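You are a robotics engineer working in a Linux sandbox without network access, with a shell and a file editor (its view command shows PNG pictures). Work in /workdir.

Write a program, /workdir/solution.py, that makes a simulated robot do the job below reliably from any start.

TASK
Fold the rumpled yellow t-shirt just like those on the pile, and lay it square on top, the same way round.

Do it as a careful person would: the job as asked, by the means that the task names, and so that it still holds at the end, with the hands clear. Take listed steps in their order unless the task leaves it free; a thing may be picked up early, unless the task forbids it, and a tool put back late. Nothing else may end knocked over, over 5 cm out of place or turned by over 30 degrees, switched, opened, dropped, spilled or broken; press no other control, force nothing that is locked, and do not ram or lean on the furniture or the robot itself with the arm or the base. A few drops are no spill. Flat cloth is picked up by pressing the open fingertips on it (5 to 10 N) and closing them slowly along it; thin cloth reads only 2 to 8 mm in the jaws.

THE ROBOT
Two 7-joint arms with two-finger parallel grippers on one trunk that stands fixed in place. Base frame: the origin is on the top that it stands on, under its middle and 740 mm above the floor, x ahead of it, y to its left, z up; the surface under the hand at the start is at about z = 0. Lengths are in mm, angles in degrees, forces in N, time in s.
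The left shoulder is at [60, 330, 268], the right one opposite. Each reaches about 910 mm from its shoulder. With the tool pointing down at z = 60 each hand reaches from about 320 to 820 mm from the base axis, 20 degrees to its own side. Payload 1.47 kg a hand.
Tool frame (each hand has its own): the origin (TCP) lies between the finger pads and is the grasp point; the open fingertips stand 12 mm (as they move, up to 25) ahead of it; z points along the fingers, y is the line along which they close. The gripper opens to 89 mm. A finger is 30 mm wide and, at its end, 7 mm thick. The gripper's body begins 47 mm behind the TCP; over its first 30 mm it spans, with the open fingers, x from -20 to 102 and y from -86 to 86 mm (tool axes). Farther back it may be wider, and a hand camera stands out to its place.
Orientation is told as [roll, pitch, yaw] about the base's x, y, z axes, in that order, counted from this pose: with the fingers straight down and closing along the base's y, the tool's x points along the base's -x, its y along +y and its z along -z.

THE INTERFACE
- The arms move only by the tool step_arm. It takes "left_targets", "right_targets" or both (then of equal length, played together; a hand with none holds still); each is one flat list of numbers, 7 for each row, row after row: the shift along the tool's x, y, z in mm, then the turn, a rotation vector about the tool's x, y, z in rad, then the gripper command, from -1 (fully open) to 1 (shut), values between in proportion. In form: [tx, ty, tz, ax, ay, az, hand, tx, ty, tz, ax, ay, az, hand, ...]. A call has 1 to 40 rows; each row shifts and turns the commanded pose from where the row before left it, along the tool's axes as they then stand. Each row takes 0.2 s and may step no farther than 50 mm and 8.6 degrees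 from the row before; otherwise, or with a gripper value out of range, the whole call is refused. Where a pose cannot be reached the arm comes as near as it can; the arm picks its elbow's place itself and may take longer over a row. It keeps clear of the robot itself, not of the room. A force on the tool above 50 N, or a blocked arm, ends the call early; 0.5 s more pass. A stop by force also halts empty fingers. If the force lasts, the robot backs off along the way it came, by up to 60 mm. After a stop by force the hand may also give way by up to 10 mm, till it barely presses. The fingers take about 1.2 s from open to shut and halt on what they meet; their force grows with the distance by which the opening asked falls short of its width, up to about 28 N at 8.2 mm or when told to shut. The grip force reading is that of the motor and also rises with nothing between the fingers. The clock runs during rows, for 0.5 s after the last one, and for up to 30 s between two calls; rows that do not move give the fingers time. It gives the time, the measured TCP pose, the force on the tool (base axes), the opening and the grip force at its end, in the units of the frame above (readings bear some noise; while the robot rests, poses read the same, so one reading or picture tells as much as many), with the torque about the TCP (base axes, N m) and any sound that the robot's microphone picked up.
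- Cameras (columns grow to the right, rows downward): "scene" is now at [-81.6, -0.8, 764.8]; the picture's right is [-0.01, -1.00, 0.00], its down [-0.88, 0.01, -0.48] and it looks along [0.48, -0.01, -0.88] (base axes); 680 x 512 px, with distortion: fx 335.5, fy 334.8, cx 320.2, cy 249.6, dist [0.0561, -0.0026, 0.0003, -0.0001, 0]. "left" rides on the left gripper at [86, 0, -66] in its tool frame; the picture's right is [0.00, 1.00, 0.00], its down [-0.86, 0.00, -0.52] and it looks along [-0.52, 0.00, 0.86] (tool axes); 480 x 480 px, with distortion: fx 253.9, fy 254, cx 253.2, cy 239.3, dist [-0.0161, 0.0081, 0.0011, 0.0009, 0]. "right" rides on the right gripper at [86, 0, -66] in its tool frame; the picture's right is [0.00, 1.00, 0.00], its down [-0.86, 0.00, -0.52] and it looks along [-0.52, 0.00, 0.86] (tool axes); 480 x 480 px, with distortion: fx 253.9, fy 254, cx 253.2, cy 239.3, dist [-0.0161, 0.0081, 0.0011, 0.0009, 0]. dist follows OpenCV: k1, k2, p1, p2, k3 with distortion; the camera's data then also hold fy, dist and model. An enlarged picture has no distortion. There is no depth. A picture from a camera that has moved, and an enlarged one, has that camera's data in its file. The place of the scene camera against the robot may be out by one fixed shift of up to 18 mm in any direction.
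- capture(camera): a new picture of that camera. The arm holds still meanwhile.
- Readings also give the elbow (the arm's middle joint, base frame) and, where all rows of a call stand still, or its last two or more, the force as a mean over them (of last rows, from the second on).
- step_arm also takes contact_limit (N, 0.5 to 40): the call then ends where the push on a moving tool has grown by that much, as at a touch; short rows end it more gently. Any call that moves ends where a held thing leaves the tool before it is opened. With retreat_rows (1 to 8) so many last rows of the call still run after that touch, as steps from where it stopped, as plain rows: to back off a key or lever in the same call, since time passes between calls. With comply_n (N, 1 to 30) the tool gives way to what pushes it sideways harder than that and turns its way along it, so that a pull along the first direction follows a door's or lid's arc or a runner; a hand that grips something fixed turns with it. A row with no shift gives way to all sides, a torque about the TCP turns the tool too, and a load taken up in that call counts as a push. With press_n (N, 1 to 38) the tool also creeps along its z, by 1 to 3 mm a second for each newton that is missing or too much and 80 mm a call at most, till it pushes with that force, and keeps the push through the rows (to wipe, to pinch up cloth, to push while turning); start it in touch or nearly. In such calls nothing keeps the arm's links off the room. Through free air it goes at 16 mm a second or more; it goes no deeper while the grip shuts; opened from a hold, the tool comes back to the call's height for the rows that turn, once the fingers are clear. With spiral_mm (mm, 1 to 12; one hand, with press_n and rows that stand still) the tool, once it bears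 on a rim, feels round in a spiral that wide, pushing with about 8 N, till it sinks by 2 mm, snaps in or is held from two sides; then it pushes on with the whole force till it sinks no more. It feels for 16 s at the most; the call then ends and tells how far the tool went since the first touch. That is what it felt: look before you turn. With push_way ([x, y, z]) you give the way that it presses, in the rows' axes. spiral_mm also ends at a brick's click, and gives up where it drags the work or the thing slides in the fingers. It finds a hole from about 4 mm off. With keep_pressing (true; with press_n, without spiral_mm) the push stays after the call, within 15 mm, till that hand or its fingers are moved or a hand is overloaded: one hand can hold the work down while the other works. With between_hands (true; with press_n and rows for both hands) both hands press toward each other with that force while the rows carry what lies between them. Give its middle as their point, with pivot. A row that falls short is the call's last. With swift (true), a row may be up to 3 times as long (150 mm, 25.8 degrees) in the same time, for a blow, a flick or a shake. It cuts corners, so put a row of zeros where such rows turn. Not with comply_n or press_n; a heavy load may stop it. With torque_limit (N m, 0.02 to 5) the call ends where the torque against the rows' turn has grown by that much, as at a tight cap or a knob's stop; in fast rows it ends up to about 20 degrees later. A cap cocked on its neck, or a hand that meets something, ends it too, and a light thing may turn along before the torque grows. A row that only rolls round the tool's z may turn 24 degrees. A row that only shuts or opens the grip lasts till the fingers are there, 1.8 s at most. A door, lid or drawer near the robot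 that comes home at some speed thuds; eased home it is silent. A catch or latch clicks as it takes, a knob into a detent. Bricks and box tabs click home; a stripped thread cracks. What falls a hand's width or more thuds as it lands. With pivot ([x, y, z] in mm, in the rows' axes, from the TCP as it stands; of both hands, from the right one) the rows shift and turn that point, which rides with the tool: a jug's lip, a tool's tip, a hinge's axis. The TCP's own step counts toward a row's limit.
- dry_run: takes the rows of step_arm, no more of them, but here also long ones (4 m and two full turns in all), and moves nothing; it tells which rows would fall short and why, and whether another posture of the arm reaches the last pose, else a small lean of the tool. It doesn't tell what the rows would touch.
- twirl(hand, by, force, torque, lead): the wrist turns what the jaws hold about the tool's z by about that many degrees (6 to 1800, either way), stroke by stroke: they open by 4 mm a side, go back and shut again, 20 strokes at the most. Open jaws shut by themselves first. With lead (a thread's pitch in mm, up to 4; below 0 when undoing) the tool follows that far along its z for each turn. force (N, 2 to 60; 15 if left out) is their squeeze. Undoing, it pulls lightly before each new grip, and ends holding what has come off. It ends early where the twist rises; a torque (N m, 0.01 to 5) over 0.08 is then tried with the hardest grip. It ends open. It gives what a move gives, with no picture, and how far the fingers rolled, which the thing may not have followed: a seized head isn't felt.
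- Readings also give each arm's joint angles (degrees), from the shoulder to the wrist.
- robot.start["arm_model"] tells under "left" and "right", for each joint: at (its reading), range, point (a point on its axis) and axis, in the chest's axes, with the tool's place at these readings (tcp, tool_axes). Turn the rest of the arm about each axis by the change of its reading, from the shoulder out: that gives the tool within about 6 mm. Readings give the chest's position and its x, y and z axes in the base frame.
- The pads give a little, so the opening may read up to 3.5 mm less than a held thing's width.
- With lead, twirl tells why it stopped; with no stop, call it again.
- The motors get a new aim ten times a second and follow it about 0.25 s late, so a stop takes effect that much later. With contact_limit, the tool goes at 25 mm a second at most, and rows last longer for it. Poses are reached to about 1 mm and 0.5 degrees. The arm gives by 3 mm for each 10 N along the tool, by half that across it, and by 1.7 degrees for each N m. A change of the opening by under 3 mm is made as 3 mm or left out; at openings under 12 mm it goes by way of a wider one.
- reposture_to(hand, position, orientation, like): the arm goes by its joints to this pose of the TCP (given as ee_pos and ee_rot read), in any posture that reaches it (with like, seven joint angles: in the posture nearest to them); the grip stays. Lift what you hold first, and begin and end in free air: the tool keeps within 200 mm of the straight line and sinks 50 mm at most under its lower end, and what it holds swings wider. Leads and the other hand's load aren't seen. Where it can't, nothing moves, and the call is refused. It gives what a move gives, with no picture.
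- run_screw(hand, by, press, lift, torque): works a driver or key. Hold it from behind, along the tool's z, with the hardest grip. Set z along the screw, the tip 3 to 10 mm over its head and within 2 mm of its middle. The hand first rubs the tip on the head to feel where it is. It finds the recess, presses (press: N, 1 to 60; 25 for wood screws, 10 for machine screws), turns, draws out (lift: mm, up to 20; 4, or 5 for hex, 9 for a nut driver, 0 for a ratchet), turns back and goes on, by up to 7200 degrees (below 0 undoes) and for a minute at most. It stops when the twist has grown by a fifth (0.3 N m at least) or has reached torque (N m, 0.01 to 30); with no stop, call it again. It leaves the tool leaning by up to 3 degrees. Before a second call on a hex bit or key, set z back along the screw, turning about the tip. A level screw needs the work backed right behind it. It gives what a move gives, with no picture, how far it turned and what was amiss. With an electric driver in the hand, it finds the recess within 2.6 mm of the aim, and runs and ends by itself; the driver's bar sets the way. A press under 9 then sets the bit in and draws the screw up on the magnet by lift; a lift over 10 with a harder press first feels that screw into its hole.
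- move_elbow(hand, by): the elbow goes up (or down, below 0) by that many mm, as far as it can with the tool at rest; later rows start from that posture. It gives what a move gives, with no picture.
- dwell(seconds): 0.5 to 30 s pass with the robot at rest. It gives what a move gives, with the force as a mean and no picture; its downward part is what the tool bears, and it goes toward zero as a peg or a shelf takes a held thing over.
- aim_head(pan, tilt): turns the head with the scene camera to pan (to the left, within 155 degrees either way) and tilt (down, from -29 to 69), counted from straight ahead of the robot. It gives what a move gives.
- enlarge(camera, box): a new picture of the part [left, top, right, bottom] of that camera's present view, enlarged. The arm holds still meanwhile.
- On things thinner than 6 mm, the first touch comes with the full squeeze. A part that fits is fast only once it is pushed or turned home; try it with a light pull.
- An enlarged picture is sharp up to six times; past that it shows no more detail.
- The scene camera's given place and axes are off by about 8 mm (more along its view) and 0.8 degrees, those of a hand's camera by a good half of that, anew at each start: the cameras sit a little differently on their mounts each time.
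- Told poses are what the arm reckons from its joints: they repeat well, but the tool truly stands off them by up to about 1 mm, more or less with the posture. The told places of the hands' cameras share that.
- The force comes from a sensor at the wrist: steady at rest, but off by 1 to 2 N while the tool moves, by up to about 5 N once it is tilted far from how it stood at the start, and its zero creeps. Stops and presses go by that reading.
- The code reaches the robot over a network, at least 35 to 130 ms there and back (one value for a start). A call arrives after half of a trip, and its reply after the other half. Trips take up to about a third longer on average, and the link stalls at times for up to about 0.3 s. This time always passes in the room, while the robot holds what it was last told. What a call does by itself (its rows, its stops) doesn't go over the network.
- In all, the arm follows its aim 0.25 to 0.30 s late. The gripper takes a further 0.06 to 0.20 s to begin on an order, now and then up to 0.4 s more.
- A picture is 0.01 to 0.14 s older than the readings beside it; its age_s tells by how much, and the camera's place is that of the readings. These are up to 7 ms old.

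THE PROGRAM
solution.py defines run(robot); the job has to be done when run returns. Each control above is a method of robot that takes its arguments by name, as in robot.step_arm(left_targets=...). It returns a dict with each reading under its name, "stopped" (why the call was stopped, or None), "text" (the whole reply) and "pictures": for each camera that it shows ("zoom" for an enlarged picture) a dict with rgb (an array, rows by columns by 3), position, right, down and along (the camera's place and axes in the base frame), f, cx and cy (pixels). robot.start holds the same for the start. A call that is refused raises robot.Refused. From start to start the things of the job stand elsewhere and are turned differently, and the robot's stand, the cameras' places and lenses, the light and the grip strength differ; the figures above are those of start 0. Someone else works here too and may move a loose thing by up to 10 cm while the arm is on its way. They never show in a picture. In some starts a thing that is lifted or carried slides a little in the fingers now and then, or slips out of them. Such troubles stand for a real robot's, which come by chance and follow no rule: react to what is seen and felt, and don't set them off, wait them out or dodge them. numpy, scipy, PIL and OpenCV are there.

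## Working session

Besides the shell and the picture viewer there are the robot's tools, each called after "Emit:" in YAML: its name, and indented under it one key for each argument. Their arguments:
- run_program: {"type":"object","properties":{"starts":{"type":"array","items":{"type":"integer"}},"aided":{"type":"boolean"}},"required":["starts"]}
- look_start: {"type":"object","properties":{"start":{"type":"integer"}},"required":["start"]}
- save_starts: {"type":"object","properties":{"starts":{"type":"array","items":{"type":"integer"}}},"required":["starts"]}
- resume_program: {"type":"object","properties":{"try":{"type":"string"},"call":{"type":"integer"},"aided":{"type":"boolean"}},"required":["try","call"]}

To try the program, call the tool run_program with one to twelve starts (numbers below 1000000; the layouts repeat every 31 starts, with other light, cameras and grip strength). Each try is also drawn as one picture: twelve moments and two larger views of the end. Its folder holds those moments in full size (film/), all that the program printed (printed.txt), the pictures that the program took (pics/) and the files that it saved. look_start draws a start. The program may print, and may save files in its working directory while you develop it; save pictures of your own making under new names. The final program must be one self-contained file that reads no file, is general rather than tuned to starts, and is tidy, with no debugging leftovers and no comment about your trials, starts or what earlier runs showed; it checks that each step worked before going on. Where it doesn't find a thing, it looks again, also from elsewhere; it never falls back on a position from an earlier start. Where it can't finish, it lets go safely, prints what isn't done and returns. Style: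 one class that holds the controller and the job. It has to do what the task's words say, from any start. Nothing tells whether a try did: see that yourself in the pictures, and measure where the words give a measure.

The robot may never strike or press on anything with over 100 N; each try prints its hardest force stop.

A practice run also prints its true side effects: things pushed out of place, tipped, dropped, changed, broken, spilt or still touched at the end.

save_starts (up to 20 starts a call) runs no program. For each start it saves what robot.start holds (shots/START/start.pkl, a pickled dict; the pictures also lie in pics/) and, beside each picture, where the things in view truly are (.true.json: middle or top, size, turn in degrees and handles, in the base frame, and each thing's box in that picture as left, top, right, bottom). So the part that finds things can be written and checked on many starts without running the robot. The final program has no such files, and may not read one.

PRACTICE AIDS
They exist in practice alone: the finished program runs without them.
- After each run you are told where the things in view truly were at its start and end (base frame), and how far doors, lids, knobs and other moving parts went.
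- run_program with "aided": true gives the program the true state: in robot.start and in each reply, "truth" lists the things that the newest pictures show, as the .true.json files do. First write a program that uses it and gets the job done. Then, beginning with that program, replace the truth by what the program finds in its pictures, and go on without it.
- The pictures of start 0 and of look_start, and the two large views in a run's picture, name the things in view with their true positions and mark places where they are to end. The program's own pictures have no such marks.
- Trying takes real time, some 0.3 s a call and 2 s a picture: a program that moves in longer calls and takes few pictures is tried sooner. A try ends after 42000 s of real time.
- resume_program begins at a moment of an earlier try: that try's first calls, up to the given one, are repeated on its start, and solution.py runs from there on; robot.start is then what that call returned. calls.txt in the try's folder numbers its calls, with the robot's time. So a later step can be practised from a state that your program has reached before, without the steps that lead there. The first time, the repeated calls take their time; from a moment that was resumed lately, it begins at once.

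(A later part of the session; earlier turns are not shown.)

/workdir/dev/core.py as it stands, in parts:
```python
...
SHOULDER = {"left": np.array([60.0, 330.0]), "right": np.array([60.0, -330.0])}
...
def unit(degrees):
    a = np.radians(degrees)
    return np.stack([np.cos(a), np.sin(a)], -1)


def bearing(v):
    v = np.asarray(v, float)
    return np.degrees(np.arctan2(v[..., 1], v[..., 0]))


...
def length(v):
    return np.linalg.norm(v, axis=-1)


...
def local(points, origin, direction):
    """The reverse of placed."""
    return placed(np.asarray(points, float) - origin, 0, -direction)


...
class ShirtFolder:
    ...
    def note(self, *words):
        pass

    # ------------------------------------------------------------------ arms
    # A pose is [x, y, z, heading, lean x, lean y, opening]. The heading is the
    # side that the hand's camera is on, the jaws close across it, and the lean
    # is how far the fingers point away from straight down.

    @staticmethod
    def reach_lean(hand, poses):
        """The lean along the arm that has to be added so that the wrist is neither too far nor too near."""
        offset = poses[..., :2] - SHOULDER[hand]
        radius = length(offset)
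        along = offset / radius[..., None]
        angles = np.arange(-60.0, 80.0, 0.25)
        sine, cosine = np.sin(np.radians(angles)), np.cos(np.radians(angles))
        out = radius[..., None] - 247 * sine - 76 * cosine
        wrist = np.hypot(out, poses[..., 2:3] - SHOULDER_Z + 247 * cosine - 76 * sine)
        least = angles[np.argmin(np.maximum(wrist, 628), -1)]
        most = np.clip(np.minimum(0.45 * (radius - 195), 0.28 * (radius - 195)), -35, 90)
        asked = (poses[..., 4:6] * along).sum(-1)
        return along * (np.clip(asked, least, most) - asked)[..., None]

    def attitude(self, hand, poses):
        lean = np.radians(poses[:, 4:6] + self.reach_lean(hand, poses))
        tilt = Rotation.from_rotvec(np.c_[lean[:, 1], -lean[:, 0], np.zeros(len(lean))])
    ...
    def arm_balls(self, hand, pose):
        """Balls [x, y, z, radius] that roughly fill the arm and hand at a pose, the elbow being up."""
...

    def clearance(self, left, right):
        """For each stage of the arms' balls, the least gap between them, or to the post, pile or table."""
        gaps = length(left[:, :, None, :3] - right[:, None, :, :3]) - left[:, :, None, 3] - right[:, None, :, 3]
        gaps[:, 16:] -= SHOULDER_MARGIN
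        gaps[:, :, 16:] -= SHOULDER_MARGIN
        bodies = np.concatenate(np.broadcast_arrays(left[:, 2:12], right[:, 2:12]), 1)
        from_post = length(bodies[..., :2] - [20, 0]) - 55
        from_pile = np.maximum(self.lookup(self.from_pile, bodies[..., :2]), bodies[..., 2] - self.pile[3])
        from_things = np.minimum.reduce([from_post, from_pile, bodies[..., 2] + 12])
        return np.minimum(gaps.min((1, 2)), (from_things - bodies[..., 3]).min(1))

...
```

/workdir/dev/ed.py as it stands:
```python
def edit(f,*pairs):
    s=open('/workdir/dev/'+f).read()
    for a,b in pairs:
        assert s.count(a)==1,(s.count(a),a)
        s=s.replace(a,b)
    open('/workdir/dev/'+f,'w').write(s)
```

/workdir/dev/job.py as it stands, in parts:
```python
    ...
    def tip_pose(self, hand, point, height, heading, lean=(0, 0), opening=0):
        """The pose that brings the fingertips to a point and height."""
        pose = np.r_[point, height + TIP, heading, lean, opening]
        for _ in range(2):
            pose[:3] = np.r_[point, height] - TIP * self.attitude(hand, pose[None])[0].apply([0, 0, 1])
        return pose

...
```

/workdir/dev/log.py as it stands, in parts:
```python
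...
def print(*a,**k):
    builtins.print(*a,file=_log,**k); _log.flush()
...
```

```bash
cd /workdir; for s in 311 310 314 322 324 332; do echo == $s; grep -v "TEXT\|^t=" runs/023_start$s/log.txt | sed 's/ F \[.*\] w / w /; s/ {.*//; s/left hand would fall short: //' | awk '/^CASE/{print; next} /^     l/{if(n++%1==0) last=last "|" $NF; print substr($0,1,140); next} {print substr($0,1,120)}' | awk '/^CASE/{c=0} /^     l/{c++; if(c<3||c==4) next} {print}' | awk '/^\[/{sub(/ dry /," "); gsub(/row [0-9, ]*/,""); printf "%s; ", substr($0,1,48); next} {print}' | cut -c1-700; done
```

```text
== 311
reposture left None None 3.5 position: [-0.1, 0.0, 268.1] | chest axes: [[1.0, 0.0, 0.0], [0.0, 1.0, 0.0], [0.0, 0.0, 1.
reposture right None None 7.0 position: [-0.1, 0.0, 268.1] | chest axes: [[1.0, 0.0, 0.0], [0.0, 1.0, 0.0], [0.0, 0.0, 1
CASE 333 -25 -33
     l [362, 187, 33, 57, 38, -25, 0] at [362.8, 187.7, 33.5] miss 1.0 w 0.0 22.5 q [132, 30, -91, 167, 144, 34, -33]
     r [370, -340, 330, 0, 0, 0, 24] at [369.8, -339.9, 330.0] miss 0.1 w 28.7 1.3 q [0, -33, -2, 130, -1, 83, -1]
     l [339, 203, 76, 57, 38, -25, 24] at [338.9, 203.3, 76.2] miss 0.4 w 24.1 0.1 q [165, 33, -124, 173, 108, 24, -1]
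     r [370, -340, 375, 0, 0, 0, 24] at [369.8, -340.0, 374.7] miss 0.3 w 24.1 0.1 q [1, -32, -2, 122, -1, 90, -1]
     l [370, 340, 330, 0, 0, 0, 50] at [339.3, 203.1, 80.2] miss 286.5 w 24.1 0.1 q [167, 34, -125, 173, 106, 24, 1]
     r [370, -340, 330, 0, 0, 0, 50] at [369.8, -340.1, 374.4] miss 44.4 w 24.1 0.0 q [1, -32, -2, 122, -1, 90, -1]
STUCK [339. 203.  80.  57.  26. -19.  50.]
[0, 0] 1 (: the arm would meet the robot's body;; [0, 0] 0 (: the arm would meet the robot's body;; [60, 0] 1 every is in reach; [60, 0] 0 every is in reach; [40, 60] 1 (: the arm would meet the robot's bod; [40, 60] 0 every is in reach; [40, -60] 1 (: the arm would meet the robot's bo; [40, -60] 0 every is in reach; [130, 0] 1 every is in reach; [130, 0] 0 every is in reach; [-50, 0] 1 (: the arm would meet the robot's bod; [-50, 0] 0 (: the arm would meet the robot's bod; dry row 1 (row 1: the arm would meet the robot's body; short by 150.0 mm and 0.0 degrees; another posture of the arm rea
dry row 1 (row 1: the arm would meet the robot's body; short by 150.0 mm and 32.0 degrees; another posture of the arm re
dry every row is in reach
     l [394, 178, 230, 57, 26, -19, 50] at [394.0, 178.8, 230.5] miss 0.7 w 49.9 0.1 q [154, 56, -137, 159, 65, 53, 33]
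reposture left 230.0 None 26.6 position: [-0.1, 0.0, 268.1] | chest axes: [[1.0, 0.0, 0.0], [0.0, 1.0, 0.0], [0.0, 0.0, 
reposture right 374.4 None 27.5 position: [-0.1, 0.0, 268.1] | chest axes: [[1.0, 0.0, 0.0], [0.0, 1.0, 0.0], [0.0, 0.0,
CASE 328 -25 -34
     l [359, 189, 33, 56, 37, -25, 0] at [357.6, 188.8, 33.3] miss 1.3 w 0.0 22.5 q [-22, -5, 50, 163, 154, 20, -67]
     r [370, -340, 330, 0, 0, 0, 24] at [370.0, -339.7, 330.2] miss 0.1 w 24.1 0.1 q [0, -33, -2, 130, -1, 83, -1]
     l [336, 206, 77, 56, 37, -25, 24] at [335.4, 204.9, 77.1] miss 1.0 w 24.1 0.1 q [6, -24, 33, 172, 106, 13, -7]
     r [370, -340, 375, 0, 0, 0, 24] at [369.7, -339.7, 374.9] miss 0.4 w 24.1 0.1 q [0, -32, -2, 122, -1, 90, -1]
     l [370, 340, 330, 0, 0, 0, 50] at [369.6, 339.5, 329.4] miss 0.9 w 50.5 0.0 q [107, -46, -64, 108, 141, -95, -132]
     r [370, -340, 330, 0, 0, 0, 50] at [370.0, -340.3, 330.0] miss 0.3 w 50.5 0.0 q [0, -33, -2, 130, -1, 83, -1]
reposture left 330.0 None 46.7 position: [-0.1, 0.0, 268.1] | chest axes: [[1.0, 0.0, 0.0], [0.0, 1.0, 0.0], [0.0, 0.0, 
CASE 345 -20 -30
     l [384, 210, 32, 60, 39, -22, 0] at [383.8, 209.0, 31.7] miss 0.8 w 0.0 22.9 q [123, 38, -86, 168, 146, 43, -31]
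     r [370, -340, 330, 0, 0, 0, 24] at [370.0, -340.3, 330.0] miss 0.3 w 24.4 0.1 q [0, -33, -2, 130, -1, 83, -1]
     l [358, 225, 74, 60, 39, -22, 24] at [358.1, 225.1, 74.0] miss 0.6 w 24.1 0.1 q [150, 39, -114, 172, 115, 33, -7]
     r [370, -340, 375, 0, 0, 0, 24] at [369.8, -340.4, 374.5] miss 0.7 w 24.4 0.1 q [0, -32, -2, 122, -1, 90, -1]
     l [370, 340, 330, 0, 0, 0, 50] at [357.6, 225.1, 103.6] miss 254.2 w 24.1 0.0 q [174, 34, -140, 174, 100, 20, 1]
     r [370, -340, 330, 0, 0, 0, 50] at [369.9, -340.4, 374.5] miss 44.5 w 24.4 0.1 q [0, -32, -2, 122, -1, 90, -1]
STUCK [358. 225. 104.  60.  29. -19.  50.]
[0, 0] 1 (: the arm would meet the robot's body;; [0, 0] 0 (: the arm would meet the robot's body;; [60, 0] 1 every is in reach; [60, 0] 0 every is in reach; [40, 60] 1 (: the arm would meet the robot's bod; [40, 60] 0 every is in reach; [40, -60] 1 (: the arm would meet the robot's bo; [40, -60] 0 every is in reach; [130, 0] 1 every is in reach; [130, 0] 0 every is in reach; [-50, 0] 1 (: the arm would meet the robot's bod; [-50, 0] 0 (: the arm would meet the robot's bod; dry row 1 (row 1: the arm would meet the robot's body; short by 126.0 mm and 0.0 degrees; another posture of the arm rea
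dry row 1 (row 1: the arm would meet the robot's body; short by 126.0 mm and 35.0 degrees; another posture of the arm re
dry every row is in reach
     l [414, 205, 230, 60, 29, -19, 50] at [414.2, 205.2, 230.7] miss 0.7 w 49.9 0.0 q [151, 53, -138, 159, 68, 49, 28]
reposture left 230.0 None 66.2 position: [-0.1, 0.0, 268.1] | chest axes: [[1.0, 0.0, 0.0], [0.0, 1.0, 0.0], [0.0, 0.0, 
reposture right 374.5 None 67.1 position: [-0.1, 0.0, 268.1] | chest axes: [[1.0, 0.0, 0.0], [0.0, 1.0, 0.0], [0.0, 0.0,
== 310
reposture left None None 3.8 osition: [-0.0, 0.0, 268.0] | chest axes: [[1.0, 0.0, 0.0], [0.0, 1.0, 0.0], [0.0, 0.0, 1.0
reposture right None None 7.2 : [-0.0, 0.0, 268.0] | chest axes: [[1.0, -0.0001, 0.0], [0.0001, 1.0, 0.0], [0.0, 0.0, 1.
CASE 336 -38 -43
     l [327, 124, 33, 47, 33, -31, 0] at [326.9, 124.6, 33.5] miss 1.3 w 0.0 15.2 q [75, 31, -46, 175, -25, -64, 110]
     r [370, -340, 330, 0, 0, 0, 24] at [370.4, -340.1, 330.0] miss 0.4 w 23.7 0.1 q [0, -33, -1, 130, -1, 83, -1]
     l [306, 144, 76, 47, 33, -31, 24] at [306.5, 144.0, 76.0] miss 0.5 w 24.1 0.1 q [116, 40, -102, 174, -68, -55, 144]
     r [370, -340, 375, 0, 0, 0, 24] at [370.0, -340.2, 375.3] miss 0.7 w 23.7 0.1 q [0, -32, -1, 122, -1, 90, -1]
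     l [370, 340, 330, 0, 0, 0, 50] at [368.0, 340.5, 329.7] miss 2.1 w 50.0 0.1 q [86, 24, -111, 106, -157, -84, 150]
     r [370, -340, 330, 0, 0, 0, 50] at [369.8, -339.9, 330.4] miss 0.5 w 49.6 0.0 q [0, -33, -1, 130, 0, 83, -1]
reposture left 329.7 None 26.7 osition: [-0.0, 0.0, 268.0] | chest axes: [[1.0, 0.0, 0.0], [0.0, 1.0, 0.0], [0.0, 0.0, 1
CASE 343 -29 -41
     l [360, 162, 32, 49, 34, -29, 0] at [361.0, 162.3, 32.4] miss 1.0 w 0.0 21.5 q [-94, 76, 67, 167, -145, 39, 144]
     r [370, -340, 330, 0, 0, 0, 24] at [369.7, -340.0, 330.2] miss 0.4 w 23.7 0.0 q [0, -33, -1, 130, 0, 83, -1]
     l [337, 182, 74, 49, 34, -29, 24] at [338.7, 182.4, 73.4] miss 1.5 w 24.1 0.1 q [-102, 41, 93, 168, -120, 13, 152]
     r [370, -340, 375, 0, 0, 0, 24] at [369.7, -340.1, 375.5] miss 0.6 w 23.7 0.0 q [0, -32, -1, 122, 0, 90, -1]
     l [370, 340, 330, 0, 0, 0, 50] at [339.1, 181.9, 149.8] miss 241.7 w 24.1 0.0 q [-176, 21, 173, 161, -120, -26, 176]
     r [370, -340, 330, 0, 0, 0, 50] at [369.7, -340.1, 375.3] miss 45.3 w 23.7 0.0 q [0, -32, -1, 122, 0, 90, -1]
STUCK [339. 182. 150.  50.  25. -24.  50.]
[0, 0] 1 (: joint 1, 7 at its end (1 is at the s; [0, 0] 0 (: joint 1, 7 at its end (1 is at the s; [60, 0] 1 (: joint 1, 7 at its end (1 is at the ; [60, 0] 0 (: joint 1, 7 at its end (1 is at the ; [40, 60] 1 (: joint 1, 7 at its end (1 is at the; [40, 60] 0 (: joint 1, 7 at its end (1 is at the; [40, -60] 1 (: joint 1, 3, 7 at its end (1 is at; [40, -60] 0 (: joint 1, 3, 7 at its end (1 is at; [130, 0] 1 (: joint 1, 3, 7 at its end (1 is at ; [130, 0] 0 (: joint 1, 7 at its end (1 is at the; [-50, 0] 1 (: joint 1, 7 at its end (1 is at the; [-50, 0] 0 (: joint 1, 7 at its end (1 is at the; dry row 1 (row 1: joint 1, 7 at its end (1 is at the shoulder); short by 78.0 mm and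 0.0 degrees; an
dry row 1 (row 1: joint 1, 7 at its end (1 is at the shoulder); short by 81.0 mm and 35.0 degrees; another posture of th
dry row 1 (row 1: joint 1, 7 at its end (1 is at the shoulder); short by 96.0 mm and 0.0 degrees; another posture of the
dry row 1 (row 1: joint 1, 7 at its end (1 is at the shoulder); short by 100.0 mm and 35.0 degrees; another posture of t
dry row 1 (row 1: joint 1, 7 at its end (1 is at the shoulder); short by 97.0 mm and 1.0 degrees; another posture of the
dry row 1 (row 1: joint 1, 7 at its end (1 is at the shoulder); short by 107.0 mm and 35.0 degrees; another posture of t
dry row 1 (row 1: joint 1, 3, 7 at its end (1 is at the shoulder); short by 105.0 mm and 0.0 degrees; another posture of
dry row 1 (row 1: joint 1, 3, 7 at its end (1 is at the shoulder); short by 108.0 mm and 35.0 degrees; another posture o
dry row 1 (row 1: joint 1, 3, 7 at its end (1 is at the shoulder); short by 144.0 mm and 0.0 degrees; another posture of
dry row 1 (row 1: joint 1, 7 at its end (1 is at the shoulder); short by 152.0 mm and 35.0 degrees; another posture of t
dry row 1 (row 1: joint 1, 7 at its end (1 is at the shoulder); short by 94.0 mm and 14.0 degrees; another posture of th
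dry row 1 (row 1: joint 1, 7 at its end (1 is at the shoulder); short by 95.0 mm and 35.0 degrees; another posture of th
STUCK [339. 182. 150.  50.  25. -24.  50.]
[0, 0] 1 (: joint 1, 7 at its end (1 is at the s; [0, 0] 0 (: joint 1, 7 at its end (1 is at the s; [60, 0] 1 (: joint 1, 7 at its end (1 is at the ; [60, 0] 0 (: joint 1, 7 at its end (1 is at the ; [40, 60] 1 (: joint 1, 7 at its end (1 is at the; [40, 60] 0 (: joint 1, 7 at its end (1 is at the; [40, -60] 1 (: joint 1, 3, 7 at its end (1 is at; [40, -60] 0 (: joint 1, 3, 7 at its end (1 is at; [130, 0] 1 (: joint 1, 3, 7 at its end (1 is at ; [130, 0] 0 (: joint 1, 7 at its end (1 is at the; [-50, 0] 1 (: joint 1, 7 at its end (1 is at the; [-50, 0] 0 (: joint 1, 7 at its end (1 is at the; dry row 1 (row 1: joint 1, 7 at its end (1 is at the shoulder); short by 78.0 mm and 0.0 degrees; an
dry row 1 (row 1: joint 1, 7 at its end (1 is at the shoulder); short by 81.0 mm and 35.0 degrees; another posture of th
dry row 1 (row 1: joint 1, 7 at its end (1 is at the shoulder); short by 96.0 mm and 0.0 degrees; another posture of the
dry row 1 (row 1: joint 1, 7 at its end (1 is at the shoulder); short by 100.0 mm and 35.0 degrees; another posture of t
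dry row 1 (row 1: joint 1, 7 at its end (1 is at the shoulder); short by 97.0 mm and 1.0 degrees; another posture of the
dry row 1 (row 1: joint 1, 7 at its end (1 is at the shoulder); short by 107.0 mm and 35.0 degrees; another posture of t
dry row 1 (row 1: joint 1, 3, 7 at its end (1 is at the shoulder); short by 105.0 mm and 0.0 degrees; another posture of
dry row 1 (row 1: joint 1, 3, 7 at its end (1 is at the shoulder); short by 108.0 mm and 35.0 degrees; another posture o
dry row 1 (row 1: joint 1, 3, 7 at its end (1 is at the shoulder); short by 144.0 mm and 0.0 degrees; another posture of
dry row 1 (row 1: joint 1, 7 at its end (1 is at the shoulder); short by 152.0 mm and 35.0 degrees; another posture of t
dry row 1 (row 1: joint 1, 7 at its end (1 is at the shoulder); short by 94.0 mm and 14.0 degrees; another posture of th
dry row 1 (row 1: joint 1, 7 at its end (1 is at the shoulder); short by 95.0 mm and 35.0 degrees; another posture of th
reposture left 149.8 None 48.5 osition: [-0.0, 0.0, 268.0] | chest axes: [[1.0, 0.0, 0.0], [0.0, 1.0, 0.0], [0.0, 0.0, 1
reposture right 375.3 None 49.4 osition: [-0.0, 0.0, 268.0] | chest axes: [[1.0, 0.0, 0.0], [0.0, 1.0, 0.0], [0.0, 0.0, 
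CASE 347 -27 -37
     l [371, 174, 32, 53, 36, -27, 0] at [370.6, 174.7, 32.0] miss 0.6 w 0.0 23.3 q [127, 31, -88, 167, 147, 40, -39]
     r [370, -340, 330, 0, 0, 0, 24] at [370.2, -340.0, 330.1] miss 0.0 w 23.7 0.1 q [0, -33, -1, 130, 0, 83, -1]
     l [346, 193, 73, 53, 36, -27, 24] at [346.4, 193.2, 73.3] miss 0.7 w 24.1 0.0 q [159, 33, -119, 172, 117, 28, -13]
     r [370, -340, 375, 0, 0, 0, 24] at [369.8, -340.1, 375.2] miss 0.5 w 23.7 0.1 q [0, -32, -1, 122, 0, 90, -1]
     l [370, 340, 330, 0, 0, 0, 50] at [346.7, 193.3, 98.0] miss 275.5 w 24.1 0.0 q [166, 39, -127, 174, 105, 30, -1]
     r [370, -340, 330, 0, 0, 0, 50] at [369.9, -340.2, 375.2] miss 45.2 w 23.7 0.1 q [0, -32, -1, 122, 0, 90, -1]
STUCK [347. 193.  98.  53.  27. -23.  50.]
[0, 0] 1 (: the arm would meet the robot's body;; [0, 0] 0 every is in reach; [60, 0] 1 every is in reach; [60, 0] 0 every is in reach; [40, 60] 1 every is in reach; [40, 60] 0 every is in reach; [40, -60] 1 every is in reach; [40, -60] 0 every is in reach; [130, 0] 1 every is in reach; [130, 0] 0 every is in reach; [-50, 0] 1 (: the arm would meet the robot's bod; [-50, 0] 0 (: the arm would meet the robot's bod; dry row 1 (row 1: the arm would meet the robot's body; short by 132.0 mm and 0.0 degrees; another posture of the arm rea
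dry every row is in reach
     l [347, 193, 230, 53, 0, 0, 50] at [346.9, 193.1, 230.1] miss 0.3 w 50.0 0.0 q [144, 50, -131, 142, 36, 79, 46]
reposture left 230.0 None 69.1 : [-0.0, 0.0, 268.0] | chest axes: [[1.0, 0.0001, 0.0], [-0.0001, 1.0, 0.0], [0.0, 0.0, 1
reposture right 375.2 None 70.0 osition: [-0.0, 0.0, 268.0] | chest axes: [[1.0, 0.0, 0.0], [0.0, 1.0, 0.0], [0.0, 0.0, 
== 314
reposture left None None 3.7 osition: [-0.0, 0.0, 267.9] | chest axes: [[1.0, 0.0, 0.0], [0.0, 1.0, 0.0], [0.0, 0.0, 1.0
reposture right None None 7.0 osition: [-0.0, 0.0, 267.9] | chest axes: [[1.0, 0.0, 0.0], [0.0, 1.0, 0.0], [0.0, 0.0, 1.
CASE 340 -20 -22
     l [380, 213, 33, 68, 42, -17, 0] at [380.4, 212.1, 33.4] miss 1.3 w 0.0 20.0 q [47, 26, -30, 176, -13, -62, 103]
     r [370, -340, 330, 0, 0, 0, 24] at [370.1, -340.2, 330.2] miss 0.2 w 24.0 0.1 q [-1, -33, -1, 130, 0, 83, -1]
     l [353, 224, 75, 68, 42, -17, 24] at [353.3, 223.2, 75.7] miss 1.2 w 24.0 0.1 q [104, 39, -104, 175, -66, -51, 148]
     r [370, -340, 375, 0, 0, 0, 24] at [369.9, -340.3, 375.4] miss 0.2 w 24.0 0.0 q [-1, -31, -1, 122, 0, 90, -2]
     l [370, 340, 330, 0, 0, 0, 50] at [353.5, 223.7, 161.6] miss 205.3 w 24.0 0.1 q [100, 72, -120, 165, -90, -81, 175]
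     r [370, -340, 330, 0, 0, 0, 50] at [370.0, -340.4, 375.2] miss 45.2 w 24.0 0.1 q [-1, -31, -1, 122, 0, 90, -2]
STUCK [354. 224. 162.  68.  30. -13.  50.]
[0, 0] 1 (: joint 7 at its end (1 is at the shou; [0, 0] 0 (: joint 7 at its end (1 is at the shou; [60, 0] 1 (: joint 7 at its end (1 is at the sho; [60, 0] 0 (: joint 7 at its end (1 is at the sho; [40, 60] 1 every is in reach; [40, 60] 0 (: joint 7 at its end (1 is at the sh; [40, -60] 1 (: joint 7 at its end (1 is at the s; [40, -60] 0 (: joint 7 at its end (1 is at the s; [130, 0] 1 (: joint 7 at its end (1 is at the sh; [130, 0] 0 (: joint 7 at its end (1 is at the sh; [-50, 0] 1 (: joint 7 at its end (1 is at the sh; [-50, 0] 0 (: joint 7 at its end (1 is at the sh; dry row 1 (row 1: joint 7 at its end (1 is at the shoulder); short by 66.0 mm and 0.0 degrees; another posture of the ar
dry row 1 (row 1: joint 7 at its end (1 is at the shoulder); short by 68.0 mm and 33.0 degrees; another posture of the a
dry row 1 (row 1: joint 7 at its end (1 is at the shoulder); short by 89.0 mm and 0.0 degrees; another posture of the ar
dry row 1 (row 1: joint 7 at its end (1 is at the shoulder); short by 91.0 mm and 33.0 degrees; another posture of the a
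dry every row is in reach
     l [412, 266, 230, 68, 30, -13, 50] at [411.3, 267.6, 229.9] miss 1.1 w 49.9 0.1 q [83, 63, -122, 147, -98, -85, 175]
reposture left 230.0 None 28.6 osition: [-0.0, 0.0, 267.9] | chest axes: [[1.0, 0.0, 0.0], [0.0, 1.0, 0.0], [0.0, 0.0, 1
< truncated lines 118-183 >
...75.7] miss 1.1 w 24.1 0.0 q [-102, 32, 99, 167, -122, 6, 161]
     r [370, -340, 375, 0, 0, 0, 24] at [370.1, -339.7, 374.8] miss 0.4 w 23.8 0.1 q [0, -32, -1, 122, -1, 90, -2]
     l [370, 340, 330, 0, 0, 0, 50] at [326.5, 170.0, 138.7] miss 259.6 w 24.1 0.0 q [-174, 20, 175, 162, -120, -25, 176]
     r [370, -340, 330, 0, 0, 0, 50] at [370.1, -339.7, 374.6] miss 44.6 w 23.8 0.0 q [0, -32, -1, 122, -1, 90, -2]
STUCK [326. 170. 139.  48.  23. -24.  50.]
[0, 0] 1 (: joint 1, 3, 7 at its end (1 is at th; [0, 0] 0 (: joint 1, 3, 7 at its end (1 is at th; [60, 0] 1 (: joint 1, 3, 7 at its end (1 is at t; [60, 0] 0 (: joint 1, 3, 7 at its end (1 is at t; [40, 60] 1 (: joint 1, 3, 7 at its end (1 is at ; [40, 60] 0 (: joint 1, 3, 7 at its end (1 is at ; [40, -60] 1 (: joint 1, 3, 7 at its end (1 is at; [40, -60] 0 (: joint 1, 3, 7 at its end (1 is at; [130, 0] 1 (: joint 1, 3, 7 at its end (1 is at ; [130, 0] 0 (: joint 1, 3, 7 at its end (1 is at ; [-50, 0] 1 (: joint 1, 3, 7 at its end (1 is at ; [-50, 0] 0 (: joint 1, 3, 7 at its end (1 is at ; dry row 1 (row 1: joint 1, 3, 7 at its end (1 is at the shoulder); short by 90.0 mm and 0.0 degrees;
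dry row 1 (row 1: joint 1, 3, 7 at its end (1 is at the shoulder); short by 91.0 mm and 33.0 degrees; another posture of
dry row 1 (row 1: joint 1, 3, 7 at its end (1 is at the shoulder); short by 107.0 mm and 0.0 degrees; another posture of
dry row 1 (row 1: joint 1, 3, 7 at its end (1 is at the shoulder); short by 109.0 mm and 33.0 degrees; another posture o
dry row 1 (row 1: joint 1, 3, 7 at its end (1 is at the shoulder); short by 111.0 mm and 0.0 degrees; another posture of
dry row 1 (row 1: joint 1, 3, 7 at its end (1 is at the shoulder); short by 116.0 mm and 33.0 degrees; another posture o
dry row 1 (row 1: joint 1, 3, 7 at its end (1 is at the shoulder); short by 114.0 mm and 0.0 degrees; another posture of
dry row 1 (row 1: joint 1, 3, 7 at its end (1 is at the shoulder); short by 116.0 mm and 33.0 degrees; another posture o
dry row 1 (row 1: joint 1, 3, 7 at its end (1 is at the shoulder); short by 150.0 mm and 0.0 degrees; another posture of
dry row 1 (row 1: joint 1, 3, 7 at its end (1 is at the shoulder); short by 158.0 mm and 33.0 degrees; another posture o
dry row 1 (row 1: joint 1, 3, 7 at its end (1 is at the shoulder); short by 103.0 mm and 14.0 degrees; another posture o
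dry row 1 (row 1: joint 1, 3, 7 at its end (1 is at the shoulder); short by 104.0 mm and 33.0 degrees; another posture o
STUCK [326. 170. 139.  48.  23. -24.  50.]
[0, 0] 1 (: joint 1, 3, 7 at its end (1 is at th; [0, 0] 0 (: joint 1, 3, 7 at its end (1 is at th; [60, 0] 1 (: joint 1, 3, 7 at its end (1 is at t; [60, 0] 0 (: joint 1, 3, 7 at its end (1 is at t; [40, 60] 1 (: joint 1, 3, 7 at its end (1 is at ; [40, 60] 0 (: joint 1, 3, 7 at its end (1 is at ; [40, -60] 1 (: joint 1, 3, 7 at its end (1 is at; [40, -60] 0 (: joint 1, 3, 7 at its end (1 is at; [130, 0] 1 (: joint 1, 3, 7 at its end (1 is at ; [130, 0] 0 (: joint 1, 3, 7 at its end (1 is at ; [-50, 0] 1 (: joint 1, 3, 7 at its end (1 is at ; [-50, 0] 0 (: joint 1, 3, 7 at its end (1 is at ; dry row 1 (row 1: joint 1, 3, 7 at its end (1 is at the shoulder); short by 90.0 mm and 0.0 degrees;
dry row 1 (row 1: joint 1, 3, 7 at its end (1 is at the shoulder); short by 91.0 mm and 33.0 degrees; another posture of
dry row 1 (row 1: joint 1, 3, 7 at its end (1 is at the shoulder); short by 107.0 mm and 0.0 degrees; another posture of
dry row 1 (row 1: joint 1, 3, 7 at its end (1 is at the shoulder); short by 109.0 mm and 33.0 degrees; another posture o
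dry row 1 (row 1: joint 1, 3, 7 at its end (1 is at the shoulder); short by 111.0 mm and 0.0 degrees; another posture of
dry row 1 (row 1: joint 1, 3, 7 at its end (1 is at the shoulder); short by 116.0 mm and 33.0 degrees; another posture o
dry row 1 (row 1: joint 1, 3, 7 at its end (1 is at the shoulder); short by 114.0 mm and 0.0 degrees; another posture of
dry row 1 (row 1: joint 1, 3, 7 at its end (1 is at the shoulder); short by 116.0 mm and 33.0 degrees; another posture o
dry row 1 (row 1: joint 1, 3, 7 at its end (1 is at the shoulder); short by 150.0 mm and 0.0 degrees; another posture of
dry row 1 (row 1: joint 1, 3, 7 at its end (1 is at the shoulder); short by 158.0 mm and 33.0 degrees; another posture o
dry row 1 (row 1: joint 1, 3, 7 at its end (1 is at the shoulder); short by 103.0 mm and 14.0 degrees; another posture o
dry row 1 (row 1: joint 1, 3, 7 at its end (1 is at the shoulder); short by 104.0 mm and 33.0 degrees; another posture o
reposture left 138.7 None 48.4 osition: [-0.0, 0.1, 267.9] | chest axes: [[1.0, 0.0, 0.0], [0.0, 1.0, 0.0], [0.0, 0.0, 1
reposture right 374.6 None 49.4 osition: [-0.0, 0.1, 267.9] | chest axes: [[1.0, 0.0, 0.0], [0.0, 1.0, 0.0], [0.0, 0.0, 
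CASE 344 -22 -33
     l [379, 200, 32, 57, 38, -25, 0] at [379.1, 199.9, 32.6] miss 0.6 w 0.0 20.8 q [124, 35, -88, 168, 144, 42, -35]
     r [370, -340, 330, 0, 0, 0, 24] at [370.4, -339.8, 330.0] miss 0.1 w 23.8 0.0 q [-1, -33, -1, 130, 0, 83, -1]
     l [354, 217, 74, 57, 38, -25, 24] at [353.8, 217.0, 74.3] miss 0.7 w 24.1 0.0 q [152, 37, -118, 173, 113, 33, -9]
     r [371, -340, 375, 0, 0, 0, 24] at [370.0, -340.0, 374.9] miss 0.6 w 23.8 0.1 q [-1, -32, -1, 122, 0, 90, -1]
     l [370, 340, 330, 0, 0, 0, 50] at [353.7, 216.2, 88.6] miss 271.8 w 24.1 0.0 q [157, 40, -122, 174, 107, 34, -3]
     r [370, -340, 330, 0, 0, 0, 50] at [370.0, -340.1, 375.0] miss 45.0 w 23.8 0.1 q [-1, -32, -1, 122, 0, 90, -1]
STUCK [354. 216.  89.  57.  28. -21.  50.]
[0, 0] 1 (: the arm would meet the robot's body;; [0, 0] 0 every is in reach; [60, 0] 1 every is in reach; [60, 0] 0 every is in reach; [40, 60] 1 every is in reach; [40, 60] 0 every is in reach; [40, -60] 1 every is in reach; [40, -60] 0 every is in reach; [130, 0] 1 every is in reach; [130, 0] 0 every is in reach; [-50, 0] 1 (: the arm would meet the robot's bod; [-50, 0] 0 (: the arm would meet the robot's bod; dry row 1 (row 1: the arm would meet the robot's body; short by 141.0 mm and 0.0 degrees; another posture of the arm rea
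dry every row is in reach
     l [354, 216, 230, 57, 0, 0, 50] at [353.4, 216.6, 230.5] miss 0.7 w 50.2 0.0 q [142, 50, -133, 143, 35, 78, 45]
reposture left 230.0 None 68.7 osition: [-0.0, 0.1, 267.9] | chest axes: [[1.0, 0.0, 0.0], [0.0, 1.0, 0.0], [0.0, 0.0, 1
reposture right 375.0 None 69.6 osition: [-0.0, 0.1, 267.9] | chest axes: [[1.0, 0.0, 0.0], [0.0, 1.0, 0.0], [0.0, 0.0, 
== 332
reposture left None None 3.5  position: [0.0, 0.1, 268.2] | chest axes: [[1.0, 0.0, 0.0], [0.0, 1.0, 0.0], [0.0, 0.0, 1.
reposture right None None 7.0  position: [0.0, 0.1, 268.2] | chest axes: [[1.0, 0.0, 0.0], [0.0, 1.0, 0.0], [0.0, 0.0, 1
CASE 321 -37 -46
     l [320, 137, 34, 44, 31, -33, 0] at [318.6, 136.0, 33.5] miss 1.3 w 0.0 16.3 q [-14, -8, 55, 164, 148, 19, -60]
     r [370, -340, 330, 0, 0, 0, 24] at [369.7, -340.0, 329.6] miss 0.5 w 24.1 0.1 q [0, -33, -1, 130, -1, 83, -1]
     l [302, 157, 78, 44, 31, -33, 24] at [301.3, 156.4, 78.3] miss 0.7 w 24.1 0.1 q [71, -20, -26, 165, 126, -6, -40]
     r [370, -340, 375, 0, 0, 0, 24] at [369.5, -339.8, 375.0] miss 0.7 w 24.1 0.1 q [0, -32, -1, 122, -1, 90, -1]
     l [370, 340, 330, 0, 0, 0, 50] at [370.8, 339.3, 330.2] miss 1.1 w 50.4 0.1 q [107, -46, -63, 108, 140, -95, -132]
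     r [370, -340, 330, 0, 0, 0, 50] at [370.7, -339.5, 330.5] miss 1.0 w 50.0 0.1 q [0, -33, -1, 130, -1, 83, -1]
reposture left 330.0 None 27.4  position: [0.0, 0.1, 268.2] | chest axes: [[1.0, 0.0, 0.0], [0.0, 1.0, 0.0], [0.0, 0.0, 
CASE 336 -29 -38
     l [356, 169, 33, 52, 35, -28, 0] at [356.9, 168.9, 33.2] miss 0.9 w 0.0 16.2 q [-94, 73, 69, 168, -142, 39, 146]
     r [370, -340, 330, 0, 0, 0, 24] at [370.6, -339.3, 330.7] miss 1.2 w 24.1 0.1 q [0, -33, -1, 130, -1, 83, -1]
     l [334, 187, 76, 52, 35, -28, 24] at [334.1, 188.0, 75.5] miss 0.9 w 24.1 0.2 q [-108, 31, 101, 168, -120, 5, 161]
     r [370, -340, 375, 0, 0, 0, 24] at [370.1, -339.5, 374.7] miss 0.6 w 24.1 0.0 q [0, -32, -1, 122, -1, 90, -1]
     l [370, 340, 330, 0, 0, 0, 50] at [334.3, 187.6, 133.5] miss 251.2 w 24.1 0.1 q [-175, 20, 173, 163, -120, -23, 175]
     r [370, -340, 330, 0, 0, 0, 50] at [370.1, -339.5, 374.8] miss 44.8 w 24.1 0.0 q [0, -31, -1, 122, -1, 90, -1]
STUCK [334. 188. 134.  52.  25. -22.  50.]
[0, 0] 1 (: joint 1, 7 at its end (1 is at the s; [0, 0] 0 (: joint 1, 7 at its end (1 is at the s; [60, 0] 1 (: joint 1, 7 at its end (1 is at the ; [60, 0] 0 (: joint 1, 7 at its end (1 is at the ; [40, 60] 1 (: joint 1, 7 at its end (1 is at the; [40, 60] 0 (: joint 1, 7 at its end (1 is at the; [40, -60] 1 (: joint 1, 3, 7 at its end (1 is at; [40, -60] 0 (: joint 1, 3, 7 at its end (1 is at; [130, 0] 1 (: joint 1, 3, 7 at its end (1 is at ; [130, 0] 0 (: joint 1, 7 at its end (1 is at the; [-50, 0] 1 (: joint 1, 7 at its end (1 is at the; [-50, 0] 0 (: joint 1, 7 at its end (1 is at the; dry row 1 (row 1: joint 1, 7 at its end (1 is at the shoulder); short by 95.0 mm and 0.0 degrees; an
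dry row 1 (row 1: joint 1, 7 at its end (1 is at the shoulder); short by 97.0 mm and 33.0 degrees; another posture of th
dry row 1 (row 1: joint 1, 7 at its end (1 is at the shoulder); short by 110.0 mm and 0.0 degrees; another posture of th
dry row 1 (row 1: joint 1, 7 at its end (1 is at the shoulder); short by 113.0 mm and 33.0 degrees; another posture of t
dry row 1 (row 1: joint 1, 7 at its end (1 is at the shoulder); short by 116.0 mm and 0.0 degrees; another posture of th
dry row 1 (row 1: joint 1, 7 at its end (1 is at the shoulder); short by 120.0 mm and 33.0 degrees; another posture of t
dry row 1 (row 1: joint 1, 3, 7 at its end (1 is at the shoulder); short by 118.0 mm and 0.0 degrees; another posture of
dry row 1 (row 1: joint 1, 3, 7 at its end (1 is at the shoulder); short by 120.0 mm and 33.0 degrees; another posture o
dry row 1 (row 1: joint 1, 3, 7 at its end (1 is at the shoulder); short by 155.0 mm and 0.0 degrees; another posture of
dry row 1 (row 1: joint 1, 7 at its end (1 is at the shoulder); short by 161.0 mm and 33.0 degrees; another posture of t
dry row 1 (row 1: joint 1, 7 at its end (1 is at the shoulder); short by 108.0 mm and 14.0 degrees; another posture of t
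dry row 1 (row 1: joint 1, 7 at its end (1 is at the shoulder); short by 109.0 mm and 33.0 degrees; another posture of t
STUCK [334. 188. 134.  52.  25. -22.  50.]
[0, 0] 1 (: joint 1, 7 at its end (1 is at the s; [0, 0] 0 (: joint 1, 7 at its end (1 is at the s; [60, 0] 1 (: joint 1, 7 at its end (1 is at the ; [60, 0] 0 (: joint 1, 7 at its end (1 is at the ; [40, 60] 1 (: joint 1, 7 at its end (1 is at the; [40, 60] 0 (: joint 1, 7 at its end (1 is at the; [40, -60] 1 (: joint 1, 3, 7 at its end (1 is at; [40, -60] 0 (: joint 1, 3, 7 at its end (1 is at; [130, 0] 1 (: joint 1, 3, 7 at its end (1 is at ; [130, 0] 0 (: joint 1, 7 at its end (1 is at the; [-50, 0] 1 (: joint 1, 7 at its end (1 is at the; [-50, 0] 0 (: joint 1, 7 at its end (1 is at the; dry row 1 (row 1: joint 1, 7 at its end (1 is at the shoulder); short by 95.0 mm and 0.0 degrees; an
dry row 1 (row 1: joint 1, 7 at its end (1 is at the shoulder); short by 97.0 mm and 33.0 degrees; another posture of th
dry row 1 (row 1: joint 1, 7 at its end (1 is at the shoulder); short by 110.0 mm and 0.0 degrees; another posture of th
dry row 1 (row 1: joint 1, 7 at its end (1 is at the shoulder); short by 113.0 mm and 33.0 degrees; another posture of t
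dry row 1 (row 1: joint 1, 7 at its end (1 is at the shoulder); short by 116.0 mm and 0.0 degrees; another posture of th
dry row 1 (row 1: joint 1, 7 at its end (1 is at the shoulder); short by 120.0 mm and 33.0 degrees; another posture of t
dry row 1 (row 1: joint 1, 3, 7 at its end (1 is at the shoulder); short by 118.0 mm and 0.0 degrees; another posture of
dry row 1 (row 1: joint 1, 3, 7 at its end (1 is at the shoulder); short by 120.0 mm and 33.0 degrees; another posture o
dry row 1 (row 1: joint 1, 3, 7 at its end (1 is at the shoulder); short by 155.0 mm and 0.0 degrees; another posture of
dry row 1 (row 1: joint 1, 7 at its end (1 is at the shoulder); short by 161.0 mm and 33.0 degrees; another posture of t
dry row 1 (row 1: joint 1, 7 at its end (1 is at the shoulder); short by 108.0 mm and 14.0 degrees; another posture of t
dry row 1 (row 1: joint 1, 7 at its end (1 is at the shoulder); short by 109.0 mm and 33.0 degrees; another posture of t
reposture left 133.5 None 53.0  position: [0.0, 0.1, 268.2] | chest axes: [[1.0, 0.0, 0.0], [0.0, 1.0, 0.0], [0.0, 0.0, 
reposture right 374.8 None 54.0  position: [0.0, 0.1, 268.2] | chest axes: [[1.0, 0.0, 0.0], [0.0, 1.0, 0.0], [0.0, 0.0,
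CASE 345 -27 -29
     l [369, 174, 32, 61, 39, -22, 0] at [367.7, 173.2, 32.1] miss 1.2 w 0.0 14.9 q [56, 29, -32, 175, -14, -65, 105]
     r [370, -340, 330, 0, 0, 0, 24] at [370.3, -339.6, 329.9] miss 0.2 w 24.1 0.0 q [0, -33, -1, 130, -1, 83, -1]
     l [342, 189, 74, 61, 39, -22, 24] at [342.0, 187.6, 74.4] miss 1.3 w 24.1 0.0 q [108, 40, -101, 176, -62, -54, 146]
     r [370, -340, 375, 0, 0, 0, 24] at [369.8, -339.6, 374.9] miss 0.7 w 24.1 0.1 q [0, -32, -1, 122, -1, 90, -1]
     l [370, 340, 330, 0, 0, 0, 50] at [342.1, 189.0, 169.5] miss 222.1 w 24.1 0.2 q [106, 72, -121, 164, -90, -82, 175]
     r [370, -340, 330, 0, 0, 0, 50] at [369.8, -339.6, 374.8] miss 44.8 w 24.1 0.1 q [0, -32, -1, 122, -1, 90, -1]
STUCK [342. 189. 170.  61.  29. -17.  50.]
[0, 0] 1 (: joint 7 at its end (1 is at the shou; [0, 0] 0 (: joint 7 at its end (1 is at the shou; [60, 0] 1 (: joint 7 at its end (1 is at the sho; [60, 0] 0 (: joint 7 at its end (1 is at the sho; [40, 60] 1 every is in reach; [40, 60] 0 (: joint 7 at its end (1 is at the sh; [40, -60] 1 (: joint 7 at its end (1 is at the s; [40, -60] 0 (: joint 7 at its end (1 is at the s; [130, 0] 1 (: joint 7 at its end (1 is at the sh; [130, 0] 0 (: joint 7 at its end (1 is at the sh; [-50, 0] 1 (: joint 7 at its end (1 is at the sh; [-50, 0] 0 (: joint 7 at its end (1 is at the sh; dry row 1 (row 1: joint 7 at its end (1 is at the shoulder); short by 58.0 mm and 0.0 degrees; another posture of the ar
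dry row 1 (row 1: joint 7 at its end (1 is at the shoulder); short by 60.0 mm and 33.0 degrees; another posture of the a
dry row 1 (row 1: joint 7 at its end (1 is at the shoulder); short by 83.0 mm and 0.0 degrees; another posture of the ar
dry row 1 (row 1: joint 7 at its end (1 is at the shoulder); short by 85.0 mm and 33.0 degrees; another posture of the a
dry every row is in reach
     l [405, 225, 230, 61, 29, -17, 50] at [405.0, 225.0, 230.1] miss 0.4 w 50.0 0.0 q [93, 58, -122, 147, -99, -80, 175]
reposture left 230.0 None 77.6  position: [0.0, 0.1, 268.2] | chest axes: [[1.0, 0.0, 0.0], [0.0, 1.0, 0.0], [0.0, 0.0, 
reposture right 374.8 None 78.6  position: [0.0, 0.1, 268.2] | chest axes: [[1.0, 0.0, 0.0], [0.0, 1.0, 0.0], [0.0, 0.0,
```

```bash
cd /workdir/dev; cat > e10.py <<'E'
from ed import edit
edit('core.py',
('''    def clearance(self, left, right):''','''    @staticmethod
    def wrist_bend(balls):
        """How far the wrist in an arm's balls is from straight or bent backward, where the elbow would swing round."""
        fingers, forearm = balls[4, :3] - balls[7, :3], balls[11, :3] - balls[15, :3]
        outward = bearing(balls[7, :2] - balls[-1, :2])
        ahead, aside = local(fingers[:2], 0, outward)
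        bend = bearing([-forearm[2], forearm[:2] @ unit(outward)]) - bearing([-fingers[2], ahead])
        return np.hypot(max(bend, 0), np.degrees(np.arcsin(aside / length(fingers))))

    def clearance(self, left, right):'''))
E
python3 e10.py; cat > w2.py <<'E'
import re,glob,pickle
exec(open('core.py').read()+open('job.py').read())
s=ShirtFolder.__new__(ShirtFolder)
rows=[]
for f in sorted(glob.glob('../runs/02[1-3]_*/log.txt')):
    for line in open(f):
        if line.startswith('t='): t=line.split()[0]
        m=re.match(r'\s+([lr]) (\[.*?\]) at (\[.*?\]) miss ([\d.]+) .* q (\[.*\])',line)
        if not m or float(m[4])>8: continue
        h={'l':'left','r':'right'}[m[1]]; p=np.array(eval(m[2]),float); q=eval(m[5])
        if p[2]>110: continue
        rows.append((s.wrist_bend(s.arm_balls(h,p)),f[8:20],t,h[0],round(length(p[:2]-SHOULDER[h])),p[4:6].tolist(),q,p[6]))
rows=[r for r in sorted(rows) if r[-1]==0]
for r in rows[:52]: print('%4.1f'%r[0],*r[1:-1])
print(np.percentile([r[0] for r in rows],[10,25,50]),len(rows))
for r in (280,330,380,450,520):
    print(r,[int(s.wrist_bend(s.arm_balls('left',s.tip_pose('left',SHOULDER['left']+[r,0],14,90,(l,0))))) for l in (0,8,14,20,33,45)])
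E
python3 w2.py
```

```text
 1.8 022_start314 t=275.7 l 478 [15.0, -56.0] [24, 49, 59, 155, 19, -70, -64]
 2.7 023_start314 t=16.1 l 341 [42.0, -17.0] [47, 26, -30, 176, -13, -62, 103]
 3.1 022_start329 t=228.2 l 450 [19.0, -52.0] [17, 46, 62, 160, 22, -70, 98]
 3.6 023_start332 t=63.5 l 346 [39.0, -22.0] [56, 29, -32, 175, -14, -65, 105]
 5.5 022_start320 t=201.2 r 655 [56.0, 40.0] [-79, -83, 106, 119, 169, 50, -65]
 7.6 023_start310 t=16.7 l 337 [33.0, -31.0] [75, 31, -46, 175, -25, -64, 110]
 7.7 023_start314 t=39.2 l 337 [29.0, -34.0] [86, 34, -52, 175, -30, -66, 113]
 9.3 023_start324 t=17.2 l 337 [34.0, -29.0] [75, 35, -52, 174, -32, -67, 114]
 9.8 022_start311 t=118.4 l 330 [36.0, -26.0] [137, 30, -92, 167, 142, 32, -30]
10.1 023_start322 t=54.8 l 340 [36.0, -27.0] [68, 35, -50, 174, -31, -68, 112]
10.3 022_start310 t=248.5 l 495 [11.0, -54.0] [47, 9, 22, 141, 166, 25, -35]
10.9 023_start311 t=17.4 l 334 [38.0, -25.0] [132, 30, -91, 167, 144, 34, -33]
11.1 023_start314 t=58.7 l 326 [39.0, -23.0] [133, 28, -96, 167, 140, 30, -31]
11.6 023_start311 t=36.8 l 331 [37.0, -25.0] [-22, -5, 50, 163, 154, 20, -67]
11.8 023_start322 t=16.9 l 336 [35.0, -28.0] [68, 36, -51, 174, -34, -68, 111]
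12.3 023_start311 t=57.0 l 346 [39.0, -22.0] [123, 38, -86, 168, 146, 43, -31]
13.4 023_start324 t=36.2 l 339 [33.0, -30.0] [-91, 74, 68, 168, -143, 40, 146]
13.4 023_start332 t=16.5 l 324 [31.0, -33.0] [-14, -8, 55, 164, 148, 19, -60]
13.5 023_start332 t=37.0 l 337 [35.0, -28.0] [-94, 73, 69, 168, -142, 39, 146]
13.9 023_start310 t=59.7 l 348 [36.0, -27.0] [127, 31, -88, 167, 147, 40, -39]
14.8 023_start322 t=34.8 l 333 [38.0, -24.0] [-8, -3, 28, 163, 152, 21, -71]
15.0 023_start310 t=36.1 l 344 [34.0, -29.0] [-94, 76, 67, 167, -145, 39, 144]
15.2 023_start324 t=59.6 l 344 [38.0, -25.0] [124, 35, -88, 168, 144, 42, -35]
19.4 022_start311 t=160.8 l 380 [29.0, -21.0] [52, 5, 5, 152, -131, 17, 149]
22.3 022_start314 t=264.0 r 554 [7.0, 18.0] [19, 32, 32, 124, -42, 13, 17]
24.3 022_start324 t=230.3 l 567 [32.0, -30.0] [131, 38, -62, 136, -18, -14, 10]
25.1 022_start324 t=175.1 l 244 [5.0, -45.0] [98, -33, -68, 180, -59, 16, 97]
25.8 022_start329 t=198.6 r 574 [18.0, 41.0] [19, 31, 20, 118, 116, 15, -56]
27.0 022_start333 t=254.1 l 554 [6.0, -19.0] [18, 29, 24, 124, -4, 11, 150]
27.4 022_start332 t=223.9 r 424 [1.0, 20.0] [2, 13, 37, 146, 38, 12, 92]
27.4 022_start324 t=221.0 l 366 [1.0, -12.0] [39, 3, 2, 155, 32, 15, -74]
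27.6 022_start332 t=191.8 r 288 [1.0, 45.0] [51, -11, 10, 170, 103, 22, -36]
28.6 022_start314 t=239.7 r 595 [16.0, 42.0] [-9, 47, 52, 111, 98, -4, -57]
28.8 022_start324 t=221.0 r 426 [-2.0, 20.0] [7, 13, 37, 146, 35, 14, 92]
29.6 022_start322 t=200.3 r 456 [0.0, 28.0] [14, 17, 27, 139, 64, 16, 68]
31.3 022_start318 t=186.7 l 438 [1.0, -12.0] [2, 16, 35, 142, 2, 16, 125]
31.8 022_start322 t=182.6 r 321 [0.0, 45.0] [56, -5, 1, 166, 123, 27, -62]
31.9 022_start332 t=223.9 l 419 [0.0, -12.0] [53, 11, -15, 143, 36, 21, -86]
32.0 022_start318 t=164.1 l 301 [0.0, -45.0] [61, -8, -7, 168, 109, 24, -50]
32.4 022_start332 t=232.8 l 635 [-15.0, -34.0] [44, 33, 36, 113, 29, 12, -28]
32.8 022_start322 t=200.3 l 410 [0.0, -12.0] [55, 11, -21, 144, 39, 23, -92]
32.9 021_start307 t=145.7 r 341 [0.0, 45.0] [43, 0, 11, 164, 130, 32, -72]
33.1 022_start318 t=144.7 r 277 [0.0, 45.0] [26, -13, 22, 171, 90, 32, -36]
33.5 022_start318 t=196.8 r 858 [8.0, 49.0] [67, 70, -2, 48, 45, 17, -83]
33.8 022_start332 t=165.9 l 270 [-1.0, -45.0] [60, -14, -11, 173, 83, 25, -31]
34.0 022_start324 t=135.6 r 272 [0.0, 0.0] [30, -10, 23, 169, 12, 21, -13]
34.1 022_start322 t=157.7 l 259 [0.0, 0.0] [48, -13, 6, 171, 3, 21, 52]
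34.3 022_start310 t=24.7 l 280 [0.0, 0.0] [30, -9, 32, 167, 13, 21, 8]
34.6 022_start332 t=159.1 l 280 [0.0, 0.0] [58, -8, 2, 167, 1, 21, 58]
34.6 022_start333 t=202.5 r 284 [0.0, 0.0] [11, -7, 9, 166, 3, 21, -3]
34.7 022_start332 t=135.0 r 263 [0.0, 0.0] [23, -12, 28, 170, 16, 21, -8]
34.7 022_start318 t=138.1 r 288 [0.0, 0.0] [4, -12, 61, 164, 27, 24, 39]
[33.00265185 37.12241937 44.21120957] 416
280 [36, 25, 15, 4, 1, 1]
330 [37, 25, 15, 4, 0, 0]
380 [39, 27, 17, 6, 0, 0]
450 [44, 31, 21, 11, 0, 0]
520 [50, 37, 27, 16, 0, 0]
```

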